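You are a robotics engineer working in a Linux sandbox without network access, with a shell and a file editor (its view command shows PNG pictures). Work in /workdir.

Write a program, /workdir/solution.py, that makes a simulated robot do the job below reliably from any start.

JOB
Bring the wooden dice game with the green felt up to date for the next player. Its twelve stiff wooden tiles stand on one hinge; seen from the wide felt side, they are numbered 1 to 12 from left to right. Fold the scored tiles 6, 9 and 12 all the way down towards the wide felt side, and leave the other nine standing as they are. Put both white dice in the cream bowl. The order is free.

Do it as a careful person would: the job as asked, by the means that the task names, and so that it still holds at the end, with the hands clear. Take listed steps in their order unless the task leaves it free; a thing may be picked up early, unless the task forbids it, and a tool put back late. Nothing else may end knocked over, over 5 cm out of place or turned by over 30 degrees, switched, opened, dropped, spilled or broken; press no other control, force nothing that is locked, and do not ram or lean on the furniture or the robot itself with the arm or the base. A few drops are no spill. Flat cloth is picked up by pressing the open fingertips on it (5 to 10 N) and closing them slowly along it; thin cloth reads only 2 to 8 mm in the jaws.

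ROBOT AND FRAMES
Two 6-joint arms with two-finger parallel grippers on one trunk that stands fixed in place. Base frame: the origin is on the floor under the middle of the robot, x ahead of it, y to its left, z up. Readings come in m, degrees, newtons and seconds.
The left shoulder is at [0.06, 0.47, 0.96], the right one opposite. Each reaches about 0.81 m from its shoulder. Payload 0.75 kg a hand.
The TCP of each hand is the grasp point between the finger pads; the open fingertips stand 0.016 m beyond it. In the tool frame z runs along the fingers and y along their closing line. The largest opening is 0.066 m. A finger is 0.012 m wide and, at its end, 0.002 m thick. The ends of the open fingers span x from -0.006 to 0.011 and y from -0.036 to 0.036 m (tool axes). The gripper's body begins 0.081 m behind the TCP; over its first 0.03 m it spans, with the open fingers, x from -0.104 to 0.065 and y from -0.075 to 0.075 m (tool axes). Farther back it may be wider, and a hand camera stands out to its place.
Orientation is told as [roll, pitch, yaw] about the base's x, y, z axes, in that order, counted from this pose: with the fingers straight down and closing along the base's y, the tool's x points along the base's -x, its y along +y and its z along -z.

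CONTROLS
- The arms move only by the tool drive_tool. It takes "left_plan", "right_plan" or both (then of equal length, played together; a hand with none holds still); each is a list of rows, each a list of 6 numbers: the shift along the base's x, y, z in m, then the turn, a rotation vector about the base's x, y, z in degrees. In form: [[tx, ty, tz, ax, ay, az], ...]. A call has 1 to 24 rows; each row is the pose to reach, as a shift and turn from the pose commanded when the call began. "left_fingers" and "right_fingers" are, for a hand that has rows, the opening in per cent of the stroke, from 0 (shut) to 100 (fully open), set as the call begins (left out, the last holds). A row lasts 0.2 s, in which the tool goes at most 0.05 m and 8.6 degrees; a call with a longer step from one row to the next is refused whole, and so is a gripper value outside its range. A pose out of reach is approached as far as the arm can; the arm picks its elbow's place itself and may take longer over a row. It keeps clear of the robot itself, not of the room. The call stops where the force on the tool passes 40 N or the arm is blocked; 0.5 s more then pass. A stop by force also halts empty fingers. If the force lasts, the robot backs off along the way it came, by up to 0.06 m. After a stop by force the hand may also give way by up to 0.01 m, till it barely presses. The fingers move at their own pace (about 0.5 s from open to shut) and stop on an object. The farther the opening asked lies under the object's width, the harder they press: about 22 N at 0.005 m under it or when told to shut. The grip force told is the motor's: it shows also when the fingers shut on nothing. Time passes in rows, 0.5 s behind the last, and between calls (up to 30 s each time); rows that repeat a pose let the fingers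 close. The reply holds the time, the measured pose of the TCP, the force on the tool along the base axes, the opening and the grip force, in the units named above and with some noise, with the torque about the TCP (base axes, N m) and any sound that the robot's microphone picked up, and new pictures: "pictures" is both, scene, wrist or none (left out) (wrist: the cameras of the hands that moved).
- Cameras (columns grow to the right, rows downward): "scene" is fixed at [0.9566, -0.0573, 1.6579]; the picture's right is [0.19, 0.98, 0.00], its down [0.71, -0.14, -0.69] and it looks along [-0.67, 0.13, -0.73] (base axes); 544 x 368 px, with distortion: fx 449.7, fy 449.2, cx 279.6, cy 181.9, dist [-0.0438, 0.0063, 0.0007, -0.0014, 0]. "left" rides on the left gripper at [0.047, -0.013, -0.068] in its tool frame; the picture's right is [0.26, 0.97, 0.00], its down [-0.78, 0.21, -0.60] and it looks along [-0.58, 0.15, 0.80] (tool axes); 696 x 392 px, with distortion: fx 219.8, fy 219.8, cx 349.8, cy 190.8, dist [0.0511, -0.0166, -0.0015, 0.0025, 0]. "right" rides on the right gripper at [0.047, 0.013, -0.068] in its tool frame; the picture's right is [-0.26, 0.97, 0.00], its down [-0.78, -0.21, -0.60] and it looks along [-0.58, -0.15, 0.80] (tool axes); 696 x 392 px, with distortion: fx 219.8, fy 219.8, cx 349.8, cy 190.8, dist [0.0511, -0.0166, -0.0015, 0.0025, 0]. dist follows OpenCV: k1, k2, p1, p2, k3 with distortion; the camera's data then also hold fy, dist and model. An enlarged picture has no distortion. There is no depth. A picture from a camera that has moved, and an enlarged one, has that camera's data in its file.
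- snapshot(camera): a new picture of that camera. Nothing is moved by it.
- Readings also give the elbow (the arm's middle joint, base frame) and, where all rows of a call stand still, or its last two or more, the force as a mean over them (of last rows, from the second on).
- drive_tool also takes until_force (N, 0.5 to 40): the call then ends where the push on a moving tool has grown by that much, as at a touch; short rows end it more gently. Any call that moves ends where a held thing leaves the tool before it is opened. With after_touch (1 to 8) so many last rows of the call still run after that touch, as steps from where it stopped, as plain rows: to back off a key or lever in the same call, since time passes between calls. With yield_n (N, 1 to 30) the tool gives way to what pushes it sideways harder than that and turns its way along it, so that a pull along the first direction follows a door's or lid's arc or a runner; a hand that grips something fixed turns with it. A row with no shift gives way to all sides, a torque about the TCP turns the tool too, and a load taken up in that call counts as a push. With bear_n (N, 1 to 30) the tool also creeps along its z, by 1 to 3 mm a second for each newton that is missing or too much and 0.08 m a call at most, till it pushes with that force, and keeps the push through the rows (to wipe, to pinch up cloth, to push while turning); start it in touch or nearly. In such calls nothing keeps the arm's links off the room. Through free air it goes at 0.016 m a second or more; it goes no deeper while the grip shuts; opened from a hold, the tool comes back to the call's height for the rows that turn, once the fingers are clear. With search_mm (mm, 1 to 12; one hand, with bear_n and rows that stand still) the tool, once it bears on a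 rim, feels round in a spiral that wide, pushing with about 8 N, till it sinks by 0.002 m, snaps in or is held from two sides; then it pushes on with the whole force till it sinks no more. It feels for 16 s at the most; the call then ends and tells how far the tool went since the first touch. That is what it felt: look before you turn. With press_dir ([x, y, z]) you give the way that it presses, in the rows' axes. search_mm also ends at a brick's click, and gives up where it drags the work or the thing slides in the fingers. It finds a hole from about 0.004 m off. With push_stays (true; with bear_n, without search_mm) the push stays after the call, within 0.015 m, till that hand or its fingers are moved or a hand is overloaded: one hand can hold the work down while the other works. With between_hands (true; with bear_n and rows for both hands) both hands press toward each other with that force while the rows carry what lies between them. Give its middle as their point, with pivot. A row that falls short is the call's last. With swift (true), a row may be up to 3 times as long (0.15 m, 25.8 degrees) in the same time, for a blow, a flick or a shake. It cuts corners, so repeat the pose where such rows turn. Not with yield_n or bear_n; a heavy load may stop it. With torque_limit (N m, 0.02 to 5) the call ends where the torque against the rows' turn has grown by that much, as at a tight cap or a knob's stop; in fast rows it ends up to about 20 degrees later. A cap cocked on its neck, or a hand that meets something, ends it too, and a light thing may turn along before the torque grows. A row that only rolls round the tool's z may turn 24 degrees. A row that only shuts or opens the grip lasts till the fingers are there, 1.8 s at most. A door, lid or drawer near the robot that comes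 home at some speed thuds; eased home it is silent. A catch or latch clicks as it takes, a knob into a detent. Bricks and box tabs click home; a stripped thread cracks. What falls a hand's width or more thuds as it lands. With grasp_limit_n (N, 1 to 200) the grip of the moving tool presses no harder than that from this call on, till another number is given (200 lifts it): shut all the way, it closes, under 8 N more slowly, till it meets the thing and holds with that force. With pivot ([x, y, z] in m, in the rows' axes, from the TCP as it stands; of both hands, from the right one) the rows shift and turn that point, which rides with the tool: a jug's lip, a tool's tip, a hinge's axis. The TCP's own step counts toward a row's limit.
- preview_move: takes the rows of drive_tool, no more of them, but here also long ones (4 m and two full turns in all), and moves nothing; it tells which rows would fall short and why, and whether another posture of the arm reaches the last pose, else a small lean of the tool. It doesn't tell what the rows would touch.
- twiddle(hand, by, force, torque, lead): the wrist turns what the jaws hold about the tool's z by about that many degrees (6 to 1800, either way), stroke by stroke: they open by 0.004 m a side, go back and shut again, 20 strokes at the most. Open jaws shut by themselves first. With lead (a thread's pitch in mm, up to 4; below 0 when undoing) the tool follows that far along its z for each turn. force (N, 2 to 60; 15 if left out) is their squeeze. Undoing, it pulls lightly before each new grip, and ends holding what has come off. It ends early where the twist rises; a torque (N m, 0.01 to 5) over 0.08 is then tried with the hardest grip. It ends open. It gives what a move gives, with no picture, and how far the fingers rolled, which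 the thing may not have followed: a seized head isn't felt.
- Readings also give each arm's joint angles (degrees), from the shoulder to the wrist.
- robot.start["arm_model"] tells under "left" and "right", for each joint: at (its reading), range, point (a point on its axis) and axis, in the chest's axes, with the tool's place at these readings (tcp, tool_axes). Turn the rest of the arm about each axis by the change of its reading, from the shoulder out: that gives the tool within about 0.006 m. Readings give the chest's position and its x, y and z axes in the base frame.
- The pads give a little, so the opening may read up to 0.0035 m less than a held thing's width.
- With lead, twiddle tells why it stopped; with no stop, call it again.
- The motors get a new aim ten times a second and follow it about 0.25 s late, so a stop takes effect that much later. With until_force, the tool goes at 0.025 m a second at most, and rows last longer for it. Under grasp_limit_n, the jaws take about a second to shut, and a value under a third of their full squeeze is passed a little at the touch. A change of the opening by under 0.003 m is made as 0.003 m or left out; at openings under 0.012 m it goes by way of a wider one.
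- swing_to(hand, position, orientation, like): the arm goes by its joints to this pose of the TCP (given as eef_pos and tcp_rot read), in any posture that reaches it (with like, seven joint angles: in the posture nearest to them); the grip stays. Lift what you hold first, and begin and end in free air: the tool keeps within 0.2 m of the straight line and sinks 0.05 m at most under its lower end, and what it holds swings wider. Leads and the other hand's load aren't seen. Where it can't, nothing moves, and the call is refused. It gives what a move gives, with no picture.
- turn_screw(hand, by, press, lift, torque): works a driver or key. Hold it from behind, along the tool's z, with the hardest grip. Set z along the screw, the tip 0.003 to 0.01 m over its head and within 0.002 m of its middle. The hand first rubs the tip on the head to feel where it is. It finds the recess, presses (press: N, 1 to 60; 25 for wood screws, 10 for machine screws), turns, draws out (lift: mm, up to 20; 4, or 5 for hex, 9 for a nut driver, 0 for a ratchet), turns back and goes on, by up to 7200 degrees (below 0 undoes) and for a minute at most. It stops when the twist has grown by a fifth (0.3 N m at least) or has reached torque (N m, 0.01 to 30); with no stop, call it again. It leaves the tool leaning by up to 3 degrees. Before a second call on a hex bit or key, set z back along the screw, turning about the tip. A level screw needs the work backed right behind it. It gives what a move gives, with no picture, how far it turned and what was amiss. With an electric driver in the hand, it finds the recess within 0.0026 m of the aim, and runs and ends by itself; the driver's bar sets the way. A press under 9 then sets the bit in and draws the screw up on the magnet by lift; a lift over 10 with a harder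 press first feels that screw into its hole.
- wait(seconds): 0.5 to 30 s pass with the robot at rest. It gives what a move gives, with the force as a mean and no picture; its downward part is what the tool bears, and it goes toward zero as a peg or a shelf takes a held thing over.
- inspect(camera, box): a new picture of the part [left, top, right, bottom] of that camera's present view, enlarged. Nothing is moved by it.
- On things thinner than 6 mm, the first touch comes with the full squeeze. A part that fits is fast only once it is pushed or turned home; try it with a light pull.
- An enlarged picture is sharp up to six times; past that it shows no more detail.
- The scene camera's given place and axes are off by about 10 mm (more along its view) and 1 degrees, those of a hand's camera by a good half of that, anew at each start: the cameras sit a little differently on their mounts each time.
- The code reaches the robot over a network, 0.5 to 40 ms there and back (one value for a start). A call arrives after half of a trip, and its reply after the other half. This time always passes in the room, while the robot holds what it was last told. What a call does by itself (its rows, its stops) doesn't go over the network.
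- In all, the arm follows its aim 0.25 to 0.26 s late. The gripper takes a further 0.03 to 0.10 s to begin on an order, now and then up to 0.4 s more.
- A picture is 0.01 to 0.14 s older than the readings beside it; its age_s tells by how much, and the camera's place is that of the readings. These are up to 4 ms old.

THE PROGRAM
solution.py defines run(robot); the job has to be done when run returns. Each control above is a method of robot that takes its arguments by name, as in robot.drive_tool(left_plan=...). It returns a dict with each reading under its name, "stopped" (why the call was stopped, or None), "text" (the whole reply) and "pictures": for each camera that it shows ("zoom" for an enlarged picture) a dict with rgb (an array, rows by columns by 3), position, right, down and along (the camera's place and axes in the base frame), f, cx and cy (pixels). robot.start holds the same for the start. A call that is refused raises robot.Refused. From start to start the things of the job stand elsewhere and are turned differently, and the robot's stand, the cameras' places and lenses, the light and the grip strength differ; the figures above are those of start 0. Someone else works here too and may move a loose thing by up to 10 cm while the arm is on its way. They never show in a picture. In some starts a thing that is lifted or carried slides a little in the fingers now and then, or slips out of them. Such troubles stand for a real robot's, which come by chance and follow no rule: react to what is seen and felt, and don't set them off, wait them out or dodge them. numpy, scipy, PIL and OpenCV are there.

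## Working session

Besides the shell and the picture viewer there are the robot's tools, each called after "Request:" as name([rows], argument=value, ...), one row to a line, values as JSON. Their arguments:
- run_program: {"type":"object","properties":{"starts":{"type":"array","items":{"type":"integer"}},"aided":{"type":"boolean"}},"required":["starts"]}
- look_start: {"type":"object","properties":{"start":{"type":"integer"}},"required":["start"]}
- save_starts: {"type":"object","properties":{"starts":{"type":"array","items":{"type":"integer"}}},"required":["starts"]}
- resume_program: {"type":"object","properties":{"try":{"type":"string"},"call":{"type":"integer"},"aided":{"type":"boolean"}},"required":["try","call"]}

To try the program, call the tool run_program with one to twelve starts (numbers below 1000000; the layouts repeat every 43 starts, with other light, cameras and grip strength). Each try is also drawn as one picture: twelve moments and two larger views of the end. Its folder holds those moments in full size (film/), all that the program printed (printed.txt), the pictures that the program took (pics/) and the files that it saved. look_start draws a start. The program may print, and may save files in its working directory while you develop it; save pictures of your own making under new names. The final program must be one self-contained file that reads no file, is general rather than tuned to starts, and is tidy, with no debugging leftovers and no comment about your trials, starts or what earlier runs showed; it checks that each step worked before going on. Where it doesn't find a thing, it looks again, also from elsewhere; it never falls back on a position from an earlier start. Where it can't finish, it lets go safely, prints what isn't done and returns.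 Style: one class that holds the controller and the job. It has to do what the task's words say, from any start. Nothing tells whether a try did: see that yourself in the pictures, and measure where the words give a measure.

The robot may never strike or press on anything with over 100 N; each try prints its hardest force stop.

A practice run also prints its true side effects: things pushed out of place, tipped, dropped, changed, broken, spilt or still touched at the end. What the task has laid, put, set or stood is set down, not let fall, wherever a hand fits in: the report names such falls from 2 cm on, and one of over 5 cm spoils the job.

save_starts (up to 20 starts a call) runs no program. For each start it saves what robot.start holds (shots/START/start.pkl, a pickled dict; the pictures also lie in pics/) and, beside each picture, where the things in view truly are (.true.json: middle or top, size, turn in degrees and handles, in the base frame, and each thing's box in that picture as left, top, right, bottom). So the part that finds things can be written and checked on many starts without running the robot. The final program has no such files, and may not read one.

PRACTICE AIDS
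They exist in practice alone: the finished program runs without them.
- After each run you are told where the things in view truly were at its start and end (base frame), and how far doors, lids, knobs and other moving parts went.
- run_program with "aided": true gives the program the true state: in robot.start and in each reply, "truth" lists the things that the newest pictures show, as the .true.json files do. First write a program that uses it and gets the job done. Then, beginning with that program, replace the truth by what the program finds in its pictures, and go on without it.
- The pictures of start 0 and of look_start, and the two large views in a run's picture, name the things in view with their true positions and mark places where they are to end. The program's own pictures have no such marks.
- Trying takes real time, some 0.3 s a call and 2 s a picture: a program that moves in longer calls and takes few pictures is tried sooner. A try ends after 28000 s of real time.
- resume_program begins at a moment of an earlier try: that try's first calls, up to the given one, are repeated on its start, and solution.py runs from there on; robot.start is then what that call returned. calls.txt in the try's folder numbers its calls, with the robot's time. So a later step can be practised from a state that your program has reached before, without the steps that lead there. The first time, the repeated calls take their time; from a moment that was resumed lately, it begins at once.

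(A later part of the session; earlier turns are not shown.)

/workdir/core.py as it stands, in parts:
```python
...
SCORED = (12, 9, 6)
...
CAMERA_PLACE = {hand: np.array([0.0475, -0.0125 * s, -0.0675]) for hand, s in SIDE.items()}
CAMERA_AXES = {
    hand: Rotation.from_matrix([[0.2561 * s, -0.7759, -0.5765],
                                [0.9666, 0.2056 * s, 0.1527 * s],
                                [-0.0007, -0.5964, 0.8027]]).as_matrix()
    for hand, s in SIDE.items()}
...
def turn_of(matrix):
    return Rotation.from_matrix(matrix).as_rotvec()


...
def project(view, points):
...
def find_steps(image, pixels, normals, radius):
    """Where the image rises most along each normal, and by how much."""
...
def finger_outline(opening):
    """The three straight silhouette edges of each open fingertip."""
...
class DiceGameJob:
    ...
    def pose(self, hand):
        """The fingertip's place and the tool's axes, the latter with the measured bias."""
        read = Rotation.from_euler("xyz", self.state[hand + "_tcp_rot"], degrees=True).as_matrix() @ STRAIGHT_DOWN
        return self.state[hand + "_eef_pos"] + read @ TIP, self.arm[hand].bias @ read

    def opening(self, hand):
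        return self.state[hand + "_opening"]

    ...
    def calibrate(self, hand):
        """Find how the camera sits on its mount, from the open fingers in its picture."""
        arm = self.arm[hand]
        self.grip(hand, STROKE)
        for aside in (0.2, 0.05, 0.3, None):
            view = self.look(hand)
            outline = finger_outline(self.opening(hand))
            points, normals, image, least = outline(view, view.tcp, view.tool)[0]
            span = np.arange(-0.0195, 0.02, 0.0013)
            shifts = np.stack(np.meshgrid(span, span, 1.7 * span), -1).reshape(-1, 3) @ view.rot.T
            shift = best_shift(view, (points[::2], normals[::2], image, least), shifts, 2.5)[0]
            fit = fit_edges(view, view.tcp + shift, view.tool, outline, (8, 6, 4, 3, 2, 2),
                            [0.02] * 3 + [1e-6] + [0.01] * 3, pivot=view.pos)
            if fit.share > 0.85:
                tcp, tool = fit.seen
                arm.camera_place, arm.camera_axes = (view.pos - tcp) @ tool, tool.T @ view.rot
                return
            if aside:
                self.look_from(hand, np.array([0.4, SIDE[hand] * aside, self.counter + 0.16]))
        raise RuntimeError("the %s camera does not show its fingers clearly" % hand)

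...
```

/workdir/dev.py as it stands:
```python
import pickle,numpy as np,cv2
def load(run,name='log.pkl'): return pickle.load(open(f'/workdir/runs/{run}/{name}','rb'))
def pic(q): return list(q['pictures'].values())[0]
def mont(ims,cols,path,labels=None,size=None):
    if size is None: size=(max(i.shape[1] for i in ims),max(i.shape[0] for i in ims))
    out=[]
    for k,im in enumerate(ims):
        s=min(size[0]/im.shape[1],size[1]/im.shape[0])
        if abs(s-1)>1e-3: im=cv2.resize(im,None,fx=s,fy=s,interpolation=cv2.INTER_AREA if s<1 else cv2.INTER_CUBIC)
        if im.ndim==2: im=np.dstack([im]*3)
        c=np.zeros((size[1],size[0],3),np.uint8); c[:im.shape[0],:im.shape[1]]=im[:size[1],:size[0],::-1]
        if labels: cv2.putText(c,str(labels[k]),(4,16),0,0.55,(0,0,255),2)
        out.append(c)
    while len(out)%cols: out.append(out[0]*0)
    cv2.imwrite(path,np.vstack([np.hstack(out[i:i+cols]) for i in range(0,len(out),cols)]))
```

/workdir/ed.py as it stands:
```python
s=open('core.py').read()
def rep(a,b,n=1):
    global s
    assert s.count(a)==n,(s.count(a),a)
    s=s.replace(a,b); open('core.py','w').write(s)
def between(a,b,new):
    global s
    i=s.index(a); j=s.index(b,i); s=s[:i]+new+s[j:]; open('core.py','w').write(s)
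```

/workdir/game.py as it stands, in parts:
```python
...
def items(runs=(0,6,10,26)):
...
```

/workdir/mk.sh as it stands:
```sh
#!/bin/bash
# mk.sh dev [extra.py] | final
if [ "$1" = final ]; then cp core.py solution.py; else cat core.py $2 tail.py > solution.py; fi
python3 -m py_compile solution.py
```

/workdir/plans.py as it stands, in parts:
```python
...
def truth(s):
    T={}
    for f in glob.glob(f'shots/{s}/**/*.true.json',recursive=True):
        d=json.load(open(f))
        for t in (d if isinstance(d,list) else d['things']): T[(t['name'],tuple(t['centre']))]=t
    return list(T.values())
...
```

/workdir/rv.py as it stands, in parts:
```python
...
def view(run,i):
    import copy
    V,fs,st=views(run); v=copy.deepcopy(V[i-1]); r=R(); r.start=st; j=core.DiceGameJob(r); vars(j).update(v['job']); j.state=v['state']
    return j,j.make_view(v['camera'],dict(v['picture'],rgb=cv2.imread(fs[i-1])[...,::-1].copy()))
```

Request:
run_program(starts=[15,2,13], aided=true)

```text
start 15: the program ran to its end; ended at 119 s after 132 calls; force stops 0; side effects: none; picture: runs/019_start15/film.png
truly, at the start (base frame, m): number twelve tile middle [0.436, -0.09, 0.967], turned to -0.0 degrees (shut 0.0, open 120.0); number nine tile middle [0.436, -0.168, 0.967], turned to -0.0 degrees (shut 0.0, open 120.0); number six tile middle [0.436, -0.246, 0.967], turned to -0.0 degrees (shut 0.0, open 120.0); dice middle [0.369, 0.064, 0.928], turned 92.0 degrees; bowl middle [0.557, 0.021, 0.951], turned 91.0 degrees; dice middle [0.434, 0.243, 0.928], turned -3.0 degrees; number eight tile middle [0.436, -0.194, 0.967], turned to -0.0 degrees (shut 0.0, open 120.0); number seven tile middle [0.436, -0.22, 0.967], turned to -0.0 degrees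 (shut 0.0, open 120.0); number ten tile middle [0.436, -0.142, 0.967], turned to -0.0 degrees (shut 0.0, open 120.0); number eleven tile middle [0.436, -0.116, 0.967], turned to -0.0 degrees (shut 0.0, open 120.0); number five tile middle [0.436, -0.272, 0.967], turned to -0.0 degrees (shut 0.0, open 120.0); number four tile middle [0.436, -0.298, 0.967], turned to -0.0 degrees (shut 0.0, open 120.0); number three tile middle [0.436, -0.324, 0.967], turned to -0.0 degrees (shut 0.0, open 120.0); number two tile middle [0.436, -0.35, 0.967], turned to -0.0 degrees (shut 0.0, open 120.0); dice game middle [0.513, -0.233, 0.937], turned 90.0 degrees
truly, at the end (base frame, m): number twelve tile middle [0.436, -0.09, 0.967], turned to -0.0 degrees (shut 0.0, open 120.0); number nine tile middle [0.436, -0.168, 0.967], turned to -0.0 degrees (shut 0.0, open 120.0); number six tile middle [0.436, -0.246, 0.967], turned to -0.0 degrees (shut 0.0, open 120.0); dice middle [0.567, 0.008, 0.935], turned 138.0 degrees; bowl middle [0.557, 0.022, 0.951], turned 92.0 degrees; dice middle [0.556, 0.025, 0.935], turned -43.0 degrees; number one tile middle [0.436, -0.376, 0.967], turned to -0.0 degrees (shut 0.0, open 120.0); number two tile middle [0.436, -0.35, 0.967], turned to -0.0 degrees (shut 0.0, open 120.0); number three tile middle [0.436, -0.324, 0.967], turned to -0.0 degrees (shut 0.0, open 120.0); number four tile middle [0.436, -0.298, 0.967], turned to -0.0 degrees (shut 0.0, open 120.0); number five tile middle [0.436, -0.272, 0.967], turned to -0.0 degrees (shut 0.0, open 120.0); number seven tile middle [0.436, -0.22, 0.967], turned to -0.0 degrees (shut 0.0, open 120.0); number eight tile middle [0.436, -0.194, 0.967], turned to -0.0 degrees (shut 0.0, open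 120.0); dice game middle [0.513, -0.233, 0.937], turned 90.0 degrees; number ten tile middle [0.436, -0.142, 0.967], turned to -0.0 degrees (shut 0.0, open 120.0); number eleven tile middle [0.436, -0.116, 0.967], turned to -0.0 degrees (shut 0.0, open 120.0)
truly, parts that move: number twelve tile turns from 0 (shut) to 120 (open) degrees: -0 at the start, -0 to -0 on the way, -0 at the end; number nine tile turns from 0 (shut) to 120 (open) degrees: -0 at the start, -0 to -0 on the way, -0 at the end; number six tile turns from 0 (shut) to 120 (open) degrees: -0 at the start, -0 to -0 on the way, -0 at the end; number eight tile turns from 0 (shut) to 120 (open) degrees: -0 at the start, -0 to -0 on the way, -0 at the end; number seven tile turns from 0 (shut) to 120 (open) degrees: -0 at the start, -0 to -0 on the way, -0 at the end; number ten tile turns from 0 (shut) to 120 (open) degrees: -0 at the start, -0 to -0 on the way, -0 at the end; number eleven tile turns from 0 (shut) to 120 (open) degrees: -0 at the start, -0 to -0 on the way, -0 at the end; number five tile turns from 0 (shut) to 120 (open) degrees: -0 at the start, -0 to -0 on the way, -0 at the end
call 50 rows 8 [-36.  32. 122.] {} bowl moved [0. 1. 0.] tip-bowl [-25.  20. 119.]
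Not done: tile 12 is not as it should be; tile 9 is not as it should be; tile 6 is not as it should be; tile 1 could not be checked; tile 2 could not be checked; tile 3 could not be checked; tile 4 could not be checked; tile 5 could not be checked; tile 6 could not be checked; tile 7 could not be checked; tile 8 could not be checked; tile 9 could not be checked; tile 10 could not be checked; tile 11 could not be checked; tile 12 could not be checked

start 2: the program ran to its end; ended at 134 s after 141 calls; force stops 0; side effects: none; picture: runs/019_start2/film.png
truly, at the start (base frame, m): number twelve tile middle [0.487, -0.14, 0.967], turned to -0.0 degrees (shut 0.0, open 120.0); number nine tile middle [0.487, -0.218, 0.967], turned to -0.0 degrees (shut 0.0, open 120.0); number six tile middle [0.487, -0.296, 0.967], turned to -0.0 degrees (shut 0.0, open 120.0); dice middle [0.386, 0.036, 0.928], turned -167.0 degrees; bowl middle [0.584, -0.003, 0.951], turned -128.0 degrees; dice middle [0.542, 0.175, 0.928], turned 165.0 degrees; number eight tile middle [0.487, -0.244, 0.967], turned to -0.0 degrees (shut 0.0, open 120.0); number seven tile middle [0.487, -0.27, 0.967], turned to -0.0 degrees (shut 0.0, open 120.0); number ten tile middle [0.487, -0.192, 0.967], turned to -0.0 degrees (shut 0.0, open 120.0); number eleven tile middle [0.487, -0.166, 0.967], turned to -0.0 degrees (shut 0.0, open 120.0); number five tile middle [0.487, -0.322, 0.967], turned to -0.0 degrees (shut 0.0, open 120.0); number four tile middle [0.487, -0.348, 0.967], turned to -0.0 degrees (shut 0.0, open 120.0); number three tile middle [0.487, -0.374, 0.967], turned to -0.0 degrees (shut 0.0, open 120.0); number two tile middle [0.487, -0.4, 0.967],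 turned to -0.0 degrees (shut 0.0, open 120.0); number one tile middle [0.487, -0.426, 0.967], turned to -0.0 degrees (shut 0.0, open 120.0); dice game middle [0.564, -0.283, 0.937], turned 90.0 degrees
truly, at the end (base frame, m): number twelve tile middle [0.487, -0.14, 0.967], turned to -0.0 degrees (shut 0.0, open 120.0); number nine tile middle [0.487, -0.218, 0.967], turned to -0.0 degrees (shut 0.0, open 120.0); number six tile middle [0.487, -0.296, 0.967], turned to -0.0 degrees (shut 0.0, open 120.0); dice middle [0.564, 0.011, 0.935], turned -161.0 degrees; bowl middle [0.572, 0.002, 0.951], turned -128.0 degrees; dice middle [0.583, -0.011, 0.935], turned 128.0 degrees; number one tile middle [0.487, -0.426, 0.967], turned to -0.0 degrees (shut 0.0, open 120.0); number two tile middle [0.487, -0.4, 0.967], turned to -0.0 degrees (shut 0.0, open 120.0); number three tile middle [0.487, -0.374, 0.967], turned to -0.0 degrees (shut 0.0, open 120.0); number four tile middle [0.487, -0.348, 0.967], turned to -0.0 degrees (shut 0.0, open 120.0); number five tile middle [0.487, -0.322, 0.967], turned to -0.0 degrees (shut 0.0, open 120.0); number seven tile middle [0.487, -0.27, 0.967], turned to -0.0 degrees (shut 0.0, open 120.0); number eight tile middle [0.487, -0.244, 0.967], turned to -0.0 degrees (shut 0.0, open 120.0); number ten tile middle [0.487, -0.192, 0.967], turned to -0.0 degrees (shut 0.0, open 120.0); dice game middle [0.564, -0.283, 0.937], turned 90.0 degrees; number eleven tile middle [0.487, -0.166, 0.967], turned to -0.0 degrees (shut 0.0, open 120.0)
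truly, parts that move: number twelve tile turns from 0 (shut) to 120 (open) degrees: -0 at the start, -0 to -0 on the way, -0 at the end; number nine tile turns from 0 (shut) to 120 (open) degrees: -0 at the start, -0 to -0 on the way, -0 at the end; number six tile turns from 0 (shut) to 120 (open) degrees: -0 at the start, -0 to -0 on the way, -0 at the end; number eight tile turns from 0 (shut) to 120 (open) degrees: -0 at the start, -0 to -0 on the way, -0 at the end; number seven tile turns from 0 (shut) to 120 (open) degrees: -0 at the start, -0 to -0 on the way, -0 at the end; number ten tile turns from 0 (shut) to 120 (open) degrees: -0 at the start, -0 to -0 on the way, -0 at the end; number eleven tile turns from 0 (shut) to 120 (open) degrees: -0 at the start, -0 to -0 on the way, -0 at the end; number five tile turns from 0 (shut) to 120 (open) degrees: -0 at the start, -0 to -0 on the way, -0 at the end
call 50 rows 2 [ 12.  -5. -14.] {} bowl moved [-1.  0.  1.] tip-bowl [ 8. -7. 36.]
call 51 rows 2 [-1. -1. -8.] {} bowl moved [-1.  1.  1.] tip-bowl [11. -5. 25.]
call 52 rows 2 [-4. -4. 26.] {} bowl moved [-3.  0.  0.] tip-bowl [ 8. -7. 24.]
call 53 rows 4 [0. 0. 0.] {'left_fingers': 42.42424242424243} bowl moved [-2.  3.  0.] tip-bowl [ 8. -7. 25.]
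call 54 rows 5 [-21.  19.  55.] {} bowl moved [-4.  1. -2.] tip-bowl [-11.   6.  76.]
call 97 rows 4 [0. 0. 0.] {'left_fingers': 42.42424242424243} bowl moved [-2.  1.  0.] tip-bowl [ 8. -8. 31.]
call 98 rows 6 [-28.  24.  61.] {} bowl moved [ 1. -1.  0.] tip-bowl [-16.  14.  97.]
Not done: tile 12 is not as it should be; tile 9 is not as it should be; tile 6 is not as it should be; tile 1 could not be checked; tile 2 could not be checked; tile 3 could not be checked; tile 4 could not be checked; tile 5 could not be checked; tile 6 could not be checked; tile 7 could not be checked; tile 8 could not be checked; tile 9 could not be checked; tile 10 could not be checked; tile 11 could not be checked; tile 12 could not be checked

start 13: the program ran to its end; ended at 184 s after 182 calls; force stops 0; side effects: none; picture: runs/019_start13/film.png
truly, at the start (base frame, m): number twelve tile middle [0.423, -0.214, 0.967], turned to -0.0 degrees (shut 0.0, open 120.0); number nine tile middle [0.423, -0.292, 0.967], turned to -0.0 degrees (shut 0.0, open 120.0); number six tile middle [0.423, -0.37, 0.967], turned to -0.0 degrees (shut 0.0, open 120.0); dice middle [0.291, -0.245, 0.928], turned -63.0 degrees; bowl middle [0.574, 0.03, 0.951], turned -97.0 degrees; dice middle [0.291, 0.135, 0.928], turned 21.0 degrees; number seven tile middle [0.423, -0.344, 0.967], turned to -0.0 degrees (shut 0.0, open 120.0); number five tile middle [0.423, -0.396, 0.967], turned to -0.0 degrees (shut 0.0, open 120.0); number eight tile middle [0.423, -0.318, 0.967], turned to -0.0 degrees (shut 0.0, open 120.0); number four tile middle [0.423, -0.422, 0.967], turned to -0.0 degrees (shut 0.0, open 120.0); number three tile middle [0.423, -0.448, 0.967], turned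 to -0.0 degrees (shut 0.0, open 120.0); number ten tile middle [0.423, -0.266, 0.967], turned to -0.0 degrees (shut 0.0, open 120.0); number two tile middle [0.423, -0.474, 0.967], turned to -0.0 degrees (shut 0.0, open 120.0); number eleven tile middle [0.423, -0.24, 0.967], turned to -0.0 degrees (shut 0.0, open 120.0); number one tile middle [0.423, -0.5, 0.967], turned to -0.0 degrees (shut 0.0, open 120.0); dice game middle [0.5, -0.357, 0.937], turned 90.0 degrees
truly, at the end (base frame, m): number twelve tile middle [0.423, -0.214, 0.967], turned to -0.0 degrees (shut 0.0, open 120.0); number nine tile middle [0.423, -0.292, 0.967], turned to -0.0 degrees (shut 0.0, open 120.0); number six tile middle [0.423, -0.37, 0.967], turned to -0.0 degrees (shut 0.0, open 120.0); dice middle [0.579, 0.023, 0.935], turned -46.0 degrees; bowl middle [0.571, 0.031, 0.951], turned -99.0 degrees; dice middle [0.55, 0.023, 0.935], turned 69.0 degrees; number two tile middle [0.423, -0.474, 0.967], turned to -0.0 degrees (shut 0.0, open 120.0); number three tile middle [0.423, -0.448, 0.967], turned to -0.0 degrees (shut 0.0, open 120.0); number one tile middle [0.423, -0.5, 0.967], turned to -0.0 degrees (shut 0.0, open 120.0); number four tile middle [0.423, -0.422, 0.967], turned to -0.0 degrees (shut 0.0, open 120.0); number five tile middle [0.423, -0.396, 0.967], turned to -0.0 degrees (shut 0.0, open 120.0); number seven tile middle [0.423, -0.344, 0.967], turned to -0.0 degrees (shut 0.0, open 120.0); number eight tile middle [0.423, -0.318, 0.967], turned to -0.0 degrees (shut 0.0, open 120.0); number ten tile middle [0.423, -0.266, 0.967], turned to -0.0 degrees (shut 0.0, open 120.0); number eleven tile middle [0.423, -0.24, 0.967], turned to -0.0 degrees (shut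 0.0, open 120.0); dice game middle [0.5, -0.357, 0.937], turned 90.0 degrees
truly, parts that move: number twelve tile turns from 0 (shut) to 120 (open) degrees: -0 at the start, -0 to -0 on the way, -0 at the end; number nine tile turns from 0 (shut) to 120 (open) degrees: -0 at the start, -0 to -0 on the way, -0 at the end; number six tile turns from 0 (shut) to 120 (open) degrees: -0 at the start, -0 to -0 on the way, -0 at the end; number seven tile turns from 0 (shut) to 120 (open) degrees: -0 at the start, -0 to -0 on the way, -0 at the end; number five tile turns from 0 (shut) to 120 (open) degrees: -0 at the start, -0 to -0 on the way, -0 at the end; number eight tile turns from 0 (shut) to 120 (open) degrees: -0 at the start, -0 to -0 on the way, -0 at the end; number four tile turns from 0 (shut) to 120 (open) degrees: -0 at the start, -0 to -0 on the way, -0 at the end; number three tile turns from 0 (shut) to 120 (open) degrees: -0 at the start, -0 to -0 on the way, -0 at the end
Trouble: the die is not where it was seen
call 100 rows 6 [-29.  25.  85.] {} bowl moved [-3.  1.  0.] tip-bowl [-17.  12.  84.]
Not done: tile 12 is not as it should be; tile 9 is not as it should be; tile 6 is not as it should be; tile 1 could not be checked; tile 2 could not be checked; tile 3 could not be checked; tile 4 could not be checked; tile 5 could not be checked; tile 6 could not be checked; tile 7 could not be checked; tile 8 could not be checked; tile 9 could not be checked; tile 10 could not be checked; tile 11 could not be checked; tile 12 could not be checked
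```

```bash
cd /workdir && grep -v "die_ou\|fit_die\|game_o" runs/019_start2/trace.txt | awk '/>> put_in_bowl/{p=1} /count_in_bowl/{print; p=0} p' | cut -c1-160 | head -36; ls runs/019_start2/pics | grep png | sed -n 18,40p | tr '\n' ' '; sed -n 45,70p runs/019_start2/calls.txt | cut -c1-60
```

```text
38/14 >> put_in_bowl left
38/14 cheapest plan(left cost 16.8 gap 2.1 tilt 45 head -42 end [0.5874, -0.0127, 0.946])
40/14       steer l [-3.0, -71.0, -2.0] miss [-0.1, 1.4, 2.2]
40/14 move left [0.5199, 0.0491, 1.0376] err [-0.3, 1.3, 2.2] el 67 F [11.0, -9.0, 6.0]
42/15     rim_ou fit([0.5892, 0.0069, 0.9068] yaw -0 skew [1.2, 1.7, -0.0] n 115 sh 0.96)
42/15 fit_bowl left True [0.5892, 0.0069, 0.9068]
43/16 pips_in_bowl []
43/16 cheapest plan(left cost 17.2 gap 2.1 tilt 45 head -41 end [0.5976, -0.0004, 0.9347])
44/16       steer l [1.0, 17.0, -2.0] miss [0.5, -0.0, -3.9]
44/16 move left [0.5201, 0.0673, 1.0376] err [0.5, 0.0, -3.9] el 68 F [15.0, -14.0, 2.0]
45/16       steer l [25.0, -22.0, -30.0] miss [-1.5, 1.3, -2.3]
45/16 move left [0.5457, 0.045, 1.0036] err [-1.5, 1.3, -2.3] el 63 F [-16.0, 15.0, -4.0]
47/17     rim_ou fit([0.5899, 0.0043, 0.9068] yaw -0 skew [0.3, -0.5, -0.0] n 64 sh 0.71)
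47/17 fit_bowl left True [0.5899, 0.0043, 0.9068]
48/17       steer l [43.0, -40.0, -53.0] miss [-1.6, 0.5, -3.5]
49/17       steer l [2.0, -0.0, 3.0] miss [-0.2, -2.6, -0.8]
49/17 move left [0.5877, 0.0063, 0.9488] err [-0.2, -2.6, -0.8] el 40 F [-26.0, 22.0, -6.0]
49/17 >> set_down left [0.5983, -0.0031, 0.9346]
50/17       steer l [11.0, -7.0, -13.0] miss [-0.2, -0.1, 7.9]
51/17       steer l [0.0, -0.0, -8.0] miss [2.7, 2.4, -3.0]
52/17       steer l [-3.0, -2.0, 3.0] miss [-0.7, 0.5, -4.0]
52/17 move left [0.5983, -0.0031, 0.9346] err [-0.7, 0.5, -4.0] el 32 F [-7.0, 7.0, -7.0]
53/17 grip left 0.028 0.0277
55/17       steer l [-19.0, 20.0, 55.0] miss [1.2, 1.1, -1.4]
55/17 move left [0.5603, 0.0306, 1.0376] err [1.3, 1.1, -1.4] el 42 F [10.0, -11.0, -1.0]
56/17       steer l [-12.0, 8.0, 1.0] miss [1.2, -0.5, 4.7]
56/17 move left [0.5486, 0.0406, 1.0368] err [1.2, -0.5, 4.7] el 41 F [0.0, 0.0, -9.0]
57/17 grip left 0.066 0.0661
59/18     rim_ou fit([0.5786, 0.0118, 0.9092] yaw 0 skew [-0.3, 0.5, 0.0] n 92 sh 1.00)
59/18 fit_bowl left True [0.5786, 0.0118, 0.9092]
60/19 pips_in_bowl [[4, 0], [4, -4], [4, -9], [15, -16]]
60/19 count_in_bowl 1 -> 1
83/27 >> put_in_bowl left
83/27 cheapest plan(left cost 14.0 gap 2.5 tilt 42 head -41 end [0.5868, 0.0045, 0.9329])
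84/27       steer l [129.0, 6.0, -4.0] miss [-0.3, 1.7, -2.2]
84/27 move left [0.5162, 0.0669, 1.0376] err [0.2, 2.3, -2.2] el 65 F [11.0, -10.0, 6.0]
038_zoom.png 041_left.png 042_zoom.png 050_scene.png 052_scene.png 053_left.png 054_zoom.png 057_scene.png 059_scene.png 060_left.png 062_scene.png 064_scene.png 066_scene.png 068_scene.png 070_scene.png 072_scene.png 074_scene.png 076_scene.png 078_scene.png 080_scene.png 082_scene.png 083_left.png 084_zoom.png 45 50.9 s drive_tool
46 50.9 s snapshot
47 51.0 s snapshot
48 51.2 s inspect
49 54.0 s drive_tool
50 55.1 s drive_tool
51 55.2 s snapshot
52 55.9 s drive_tool
53 55.9 s snapshot
54 56.0 s snapshot
55 58.1 s drive_tool
56 58.1 s snapshot
57 59.1 s drive_tool
58 59.1 s snapshot
59 60.1 s drive_tool
60 60.1 s snapshot
61 61.1 s drive_tool
62 61.1 s snapshot
63 62.0 s drive_tool
64 62.1 s snapshot
65 64.0 s drive_tool
66 64.1 s snapshot
67 65.6 s drive_tool
68 65.7 s snapshot
69 67.0 s drive_tool
70 67.0 s snapshot
```

```bash
cd /workdir && grep -h "finger fit" runs/018_start26/trace.txt runs/018_start19/trace.txt runs/017_start5/trace.txt; cat > oc.py <<'EOF'
"""oc.py run:i  calibration overlay + fitted mount"""
import sys,rv,cv2,numpy as np,core
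from core import *
from dev import mont
ims=[];lab=[]
for a in sys.argv[1:]:
    run,i=a.split(':'); j,v=rv.view(run,int(i)); im=v.rgb.copy()
    j.look=lambda h:v; j.grip=lambda *a:None; j.look_from=lambda *a:None
    got=[]; fe=core.fit_edges
    core.fit_edges=lambda *a,**k:(got.append(fe(*a,**k)),got[-1])[1]
    try: j.calibrate(v.camera)
    except RuntimeError: pass
    core.fit_edges=fe; f=got[0]; tcp,tool=f.seen
    print(a,v.camera,'%.2f'%f.share,(((v.pos-tcp)@tool-CAMERA_PLACE[v.camera])*1000).round(1),np.degrees(turn_of(tool.T@v.rot@CAMERA_AXES[v.camera].T)).round(2))
    P,N,I,least=finger_outline(j.opening(v.camera))(v,*f.seen)[0]; px=project(v,P); off,rise=find_steps(I,px,N,2)
    for p,o,r in zip(px,off,rise): cv2.circle(im,tuple(p.round().astype(int)),1,(0,255,0) if r>least and abs(o)<1 else (255,0,0),-1)
    ims.append(im[60:300,150:570]); lab.append(a[4:])
mont(ims,3,'v1.png',lab,(500,286))
EOF
./py oc.py 018_start26:2 018_start26:3 018_start26:4 018_start19:2 018_start19:3 017_start5:2 017_start5:3 018_start22:2 018_start28:2
```

```text
2/1     finger fit([0.3011, 0.4732, 1.1695] yaw 180 skew [-0.0, -0.2, -0.1] n 68 sh 1.00)
4/2     finger fit([0.2837, -0.3199, 1.1546] yaw -180 skew [-0.2, -0.0, 0.3] n 52 sh 0.76)
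8/3     finger fit([0.412, -0.1972, 1.083] yaw -141 skew [-0.1, -0.1, 0.2] n 55 sh 0.81)
12/4     finger fit([0.4106, -0.0439, 1.0841] yaw -129 skew [-0.1, -0.2, 0.3] n 68 sh 1.00)
2/1     finger fit([0.2993, 0.4721, 1.1735] yaw 180 skew [-0.1, 0.1, -0.2] n 68 sh 1.00)
4/2     finger fit([0.2888, -0.29, 1.1785] yaw 180 skew [0.1, -0.0, -0.0] n 53 sh 0.78)
8/3     finger fit([0.3911, -0.2016, 1.1079] yaw -141 skew [0.2, 0.0, 0.0] n 68 sh 1.00)
2/1     finger fit([0.3046, 0.4712, 1.1641] yaw -180 skew [0.0, -0.1, -0.2] n 68 sh 1.00)
4/2     finger fit([0.2956, -0.1949, 1.173] yaw -180 skew [-0.3, 0.3, 0.3] n 56 sh 0.82)
7/3     finger fit([0.4015, -0.1976, 1.096] yaw -142 skew [-0.4, 0.0, 0.2] n 68 sh 1.00)
018_start26:2 right 0.76 [  6.7   4.5 -12.8] [-0.18  0.02  0.28]
018_start26:3 right 0.81 [  6.7   4.5 -13. ] [-0.09  0.    0.18]
018_start26:4 right 1.00 [  6.6   4.6 -12.7] [-0.15  0.02  0.34]
018_start19:2 right 0.78 [-9.7 -4.3  9.8] [ 0.08  0.   -0.01]
018_start19:3 right 1.00 [-9.8 -4.2  9.9] [0.14 0.06 0.02]
017_start5:2 right 0.82 [-0.2 -1.   4.8] [-0.28 -0.25  0.26]
017_start5:3 right 1.00 [-0.1 -1.1  4.8] [-0.31 -0.31  0.22]
018_start22:2 right 0.85 [ 6.5  0.9 -4.9] [-0.29  0.07  0.39]
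018_start28:2 right 0.85 [ 3.3 -3.2 -1.7] [-0.21 -0.01  0.18]
```

View /workdir/v1.png

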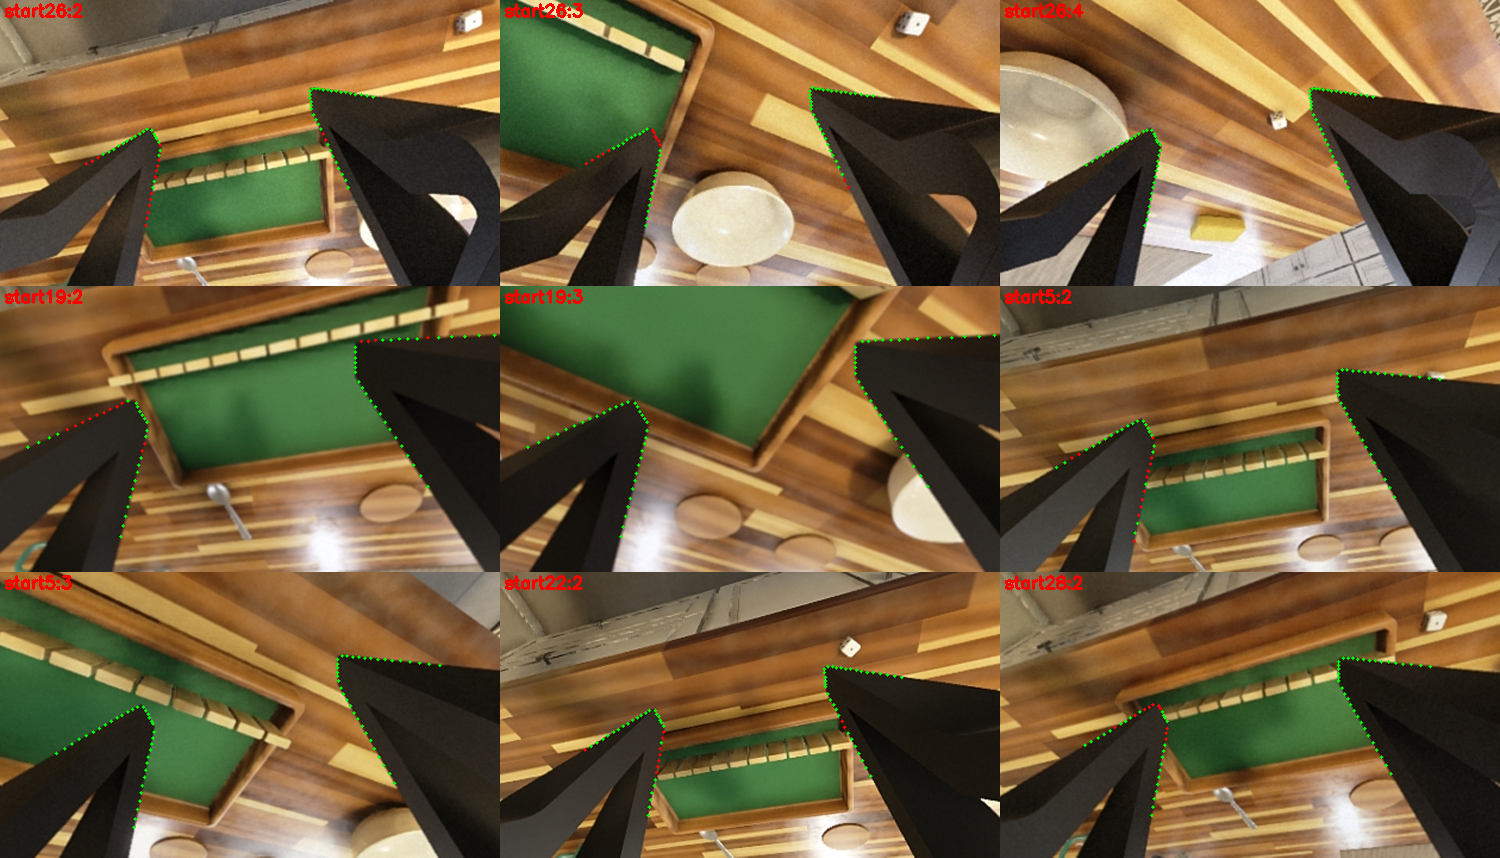

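```bash
cd /workdir && cat > /tmp/e.py <<'EOF'
from ed import *
rep('''            if fit.share > 0.85:
                tcp, tool''','''            if fit.share > 0.74:
                tcp, tool''')
EOF
./py /tmp/e.py; cat > /tmp/c.py <<'EOF'
from plans import *
import collections
D=collections.defaultdict(list)
for s in range(30):
    for t in truth(s):
        if 'tile' in t['name']: continue
        D[t['name']].append((s,np.round(t['centre'],2).tolist(),np.round(t['size'],2).tolist()))
for k,v in D.items():
    c=np.array([x[1] for x in v]); print(k,len(v),'x',c[:,0].min(),c[:,0].max(),'y',c[:,1].min(),c[:,1].max(),'size',v[0][2], [ (x[0],x[1]) for x in v if x[1][0]<0.55 and k not in('dice','bowl','dice game')][:8])
EOF
./py /tmp/c.py; cat > /tmp/m.py <<'EOF'
from dev import *
ims=[pickle.load(open(f'shots/{s}/start.pkl','rb'))['pictures']['scene']['rgb'] for s in (3,6,10,12,17,21,23,26,27)]
mont(ims,3,'v1.png',[3,6,10,12,17,21,23,26,27],(500,338))
EOF
./py /tmp/m.py
```

```text
dice 60 x 0.29 0.54 y -0.24 0.33 size [0.02, 0.02, 0.02] []
bowl 30 x 0.42 0.62 y -0.12 0.25 size [0.14, 0.14, 0.06] []
dice game 30 x 0.42 0.61 y -0.42 -0.03 size [0.34, 0.22, 0.04] []
```

View /workdir/v1.png

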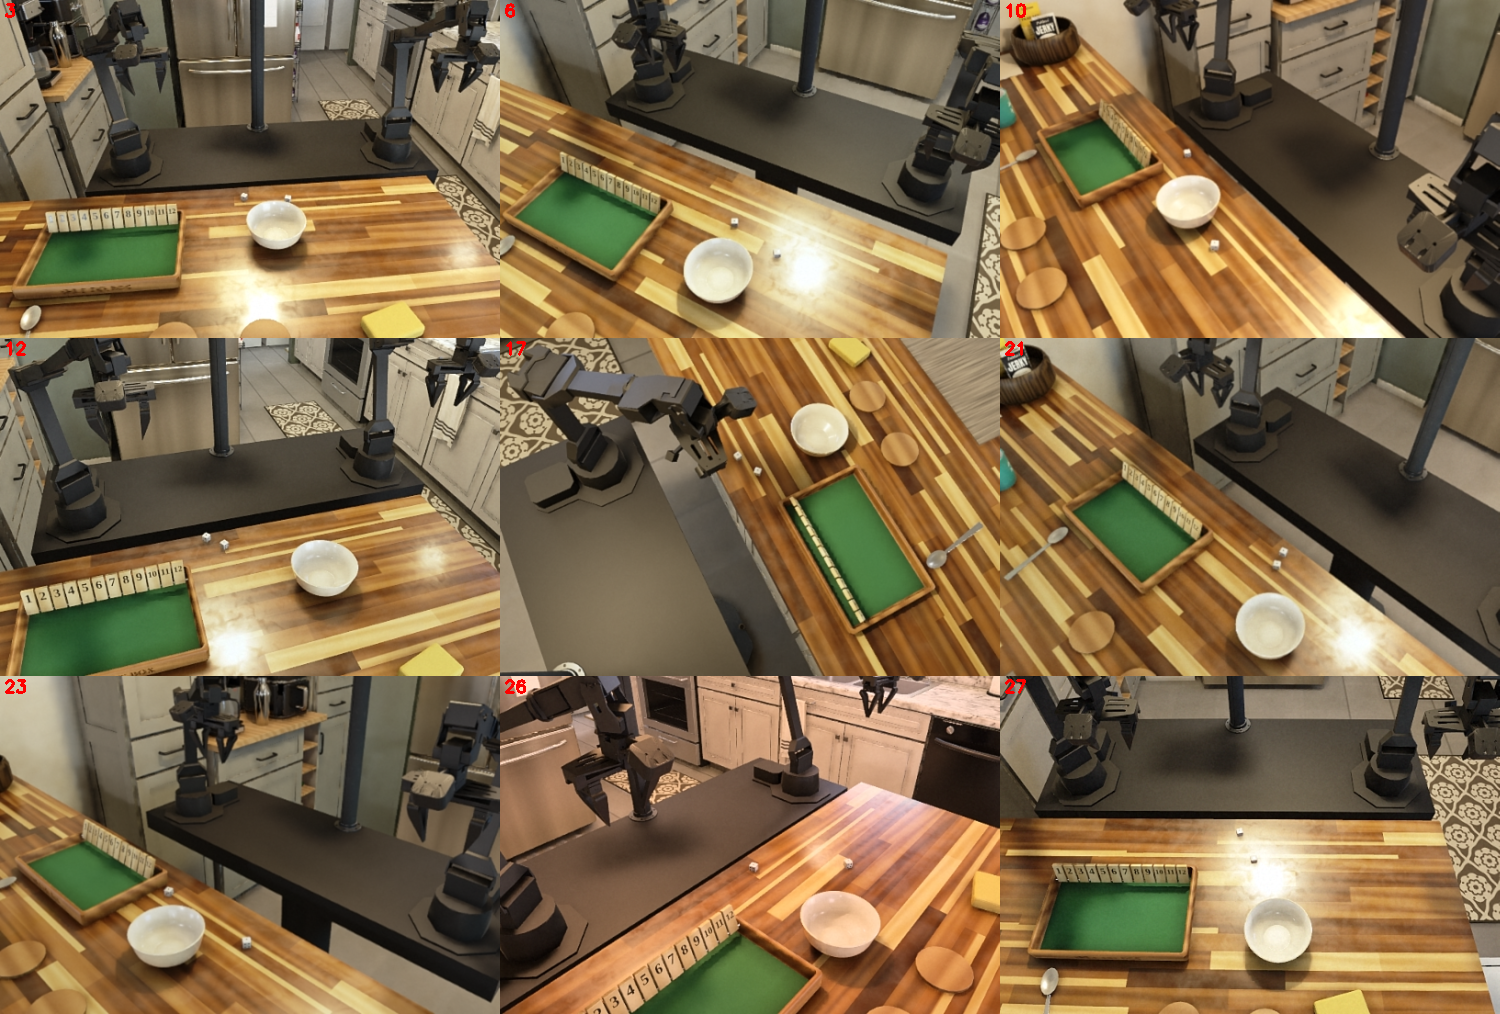

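```bash
cd /workdir && cat > x4.py <<'EOF'

# experiment: lose the die once while carrying
_drive = DiceGameJob.drive
_st8 = {'done': False, 'n': 0}
def _drv(s, hand, rows, **o):
    if s.arm[hand].holding and not _st8['done']:
        mode = int(round(abs(s.robot.start['right_eef_pos'][1]) * 1e4)) % 3
        _st8['n'] += 1
        far = np.linalg.norm(np.array(rows[-1][:2])) > 0.06 and _st8['n'] > 1
        if (mode == 0 and _st8['n'] == 1) or (mode and far):
            _st8['done'] = True
            k = max(1, int(len(rows) * (0.6, 0.45, 0.8)[mode]))
            _drive(s, hand, rows[:k], **o)
            print('DROP mode', mode, 'at', np.round(s.pose(hand)[0], 3))
            s.robot.drive_tool(**{hand + '_plan': [[0] * 6] * 2, hand + '_fingers': 40})
            return _drive(s, hand, np.zeros((3, 6)), **{hand + '_fingers': 0})
    _drive(s, hand, rows, **o)
DiceGameJob.drive = _drv
DiceGameJob.tend_tiles = lambda s: (s.unchecked.clear(), s.angles.update({n: 120.0 for n in SCORED}))
EOF
./mk.sh dev x4.py
```

```text
(no output)
```

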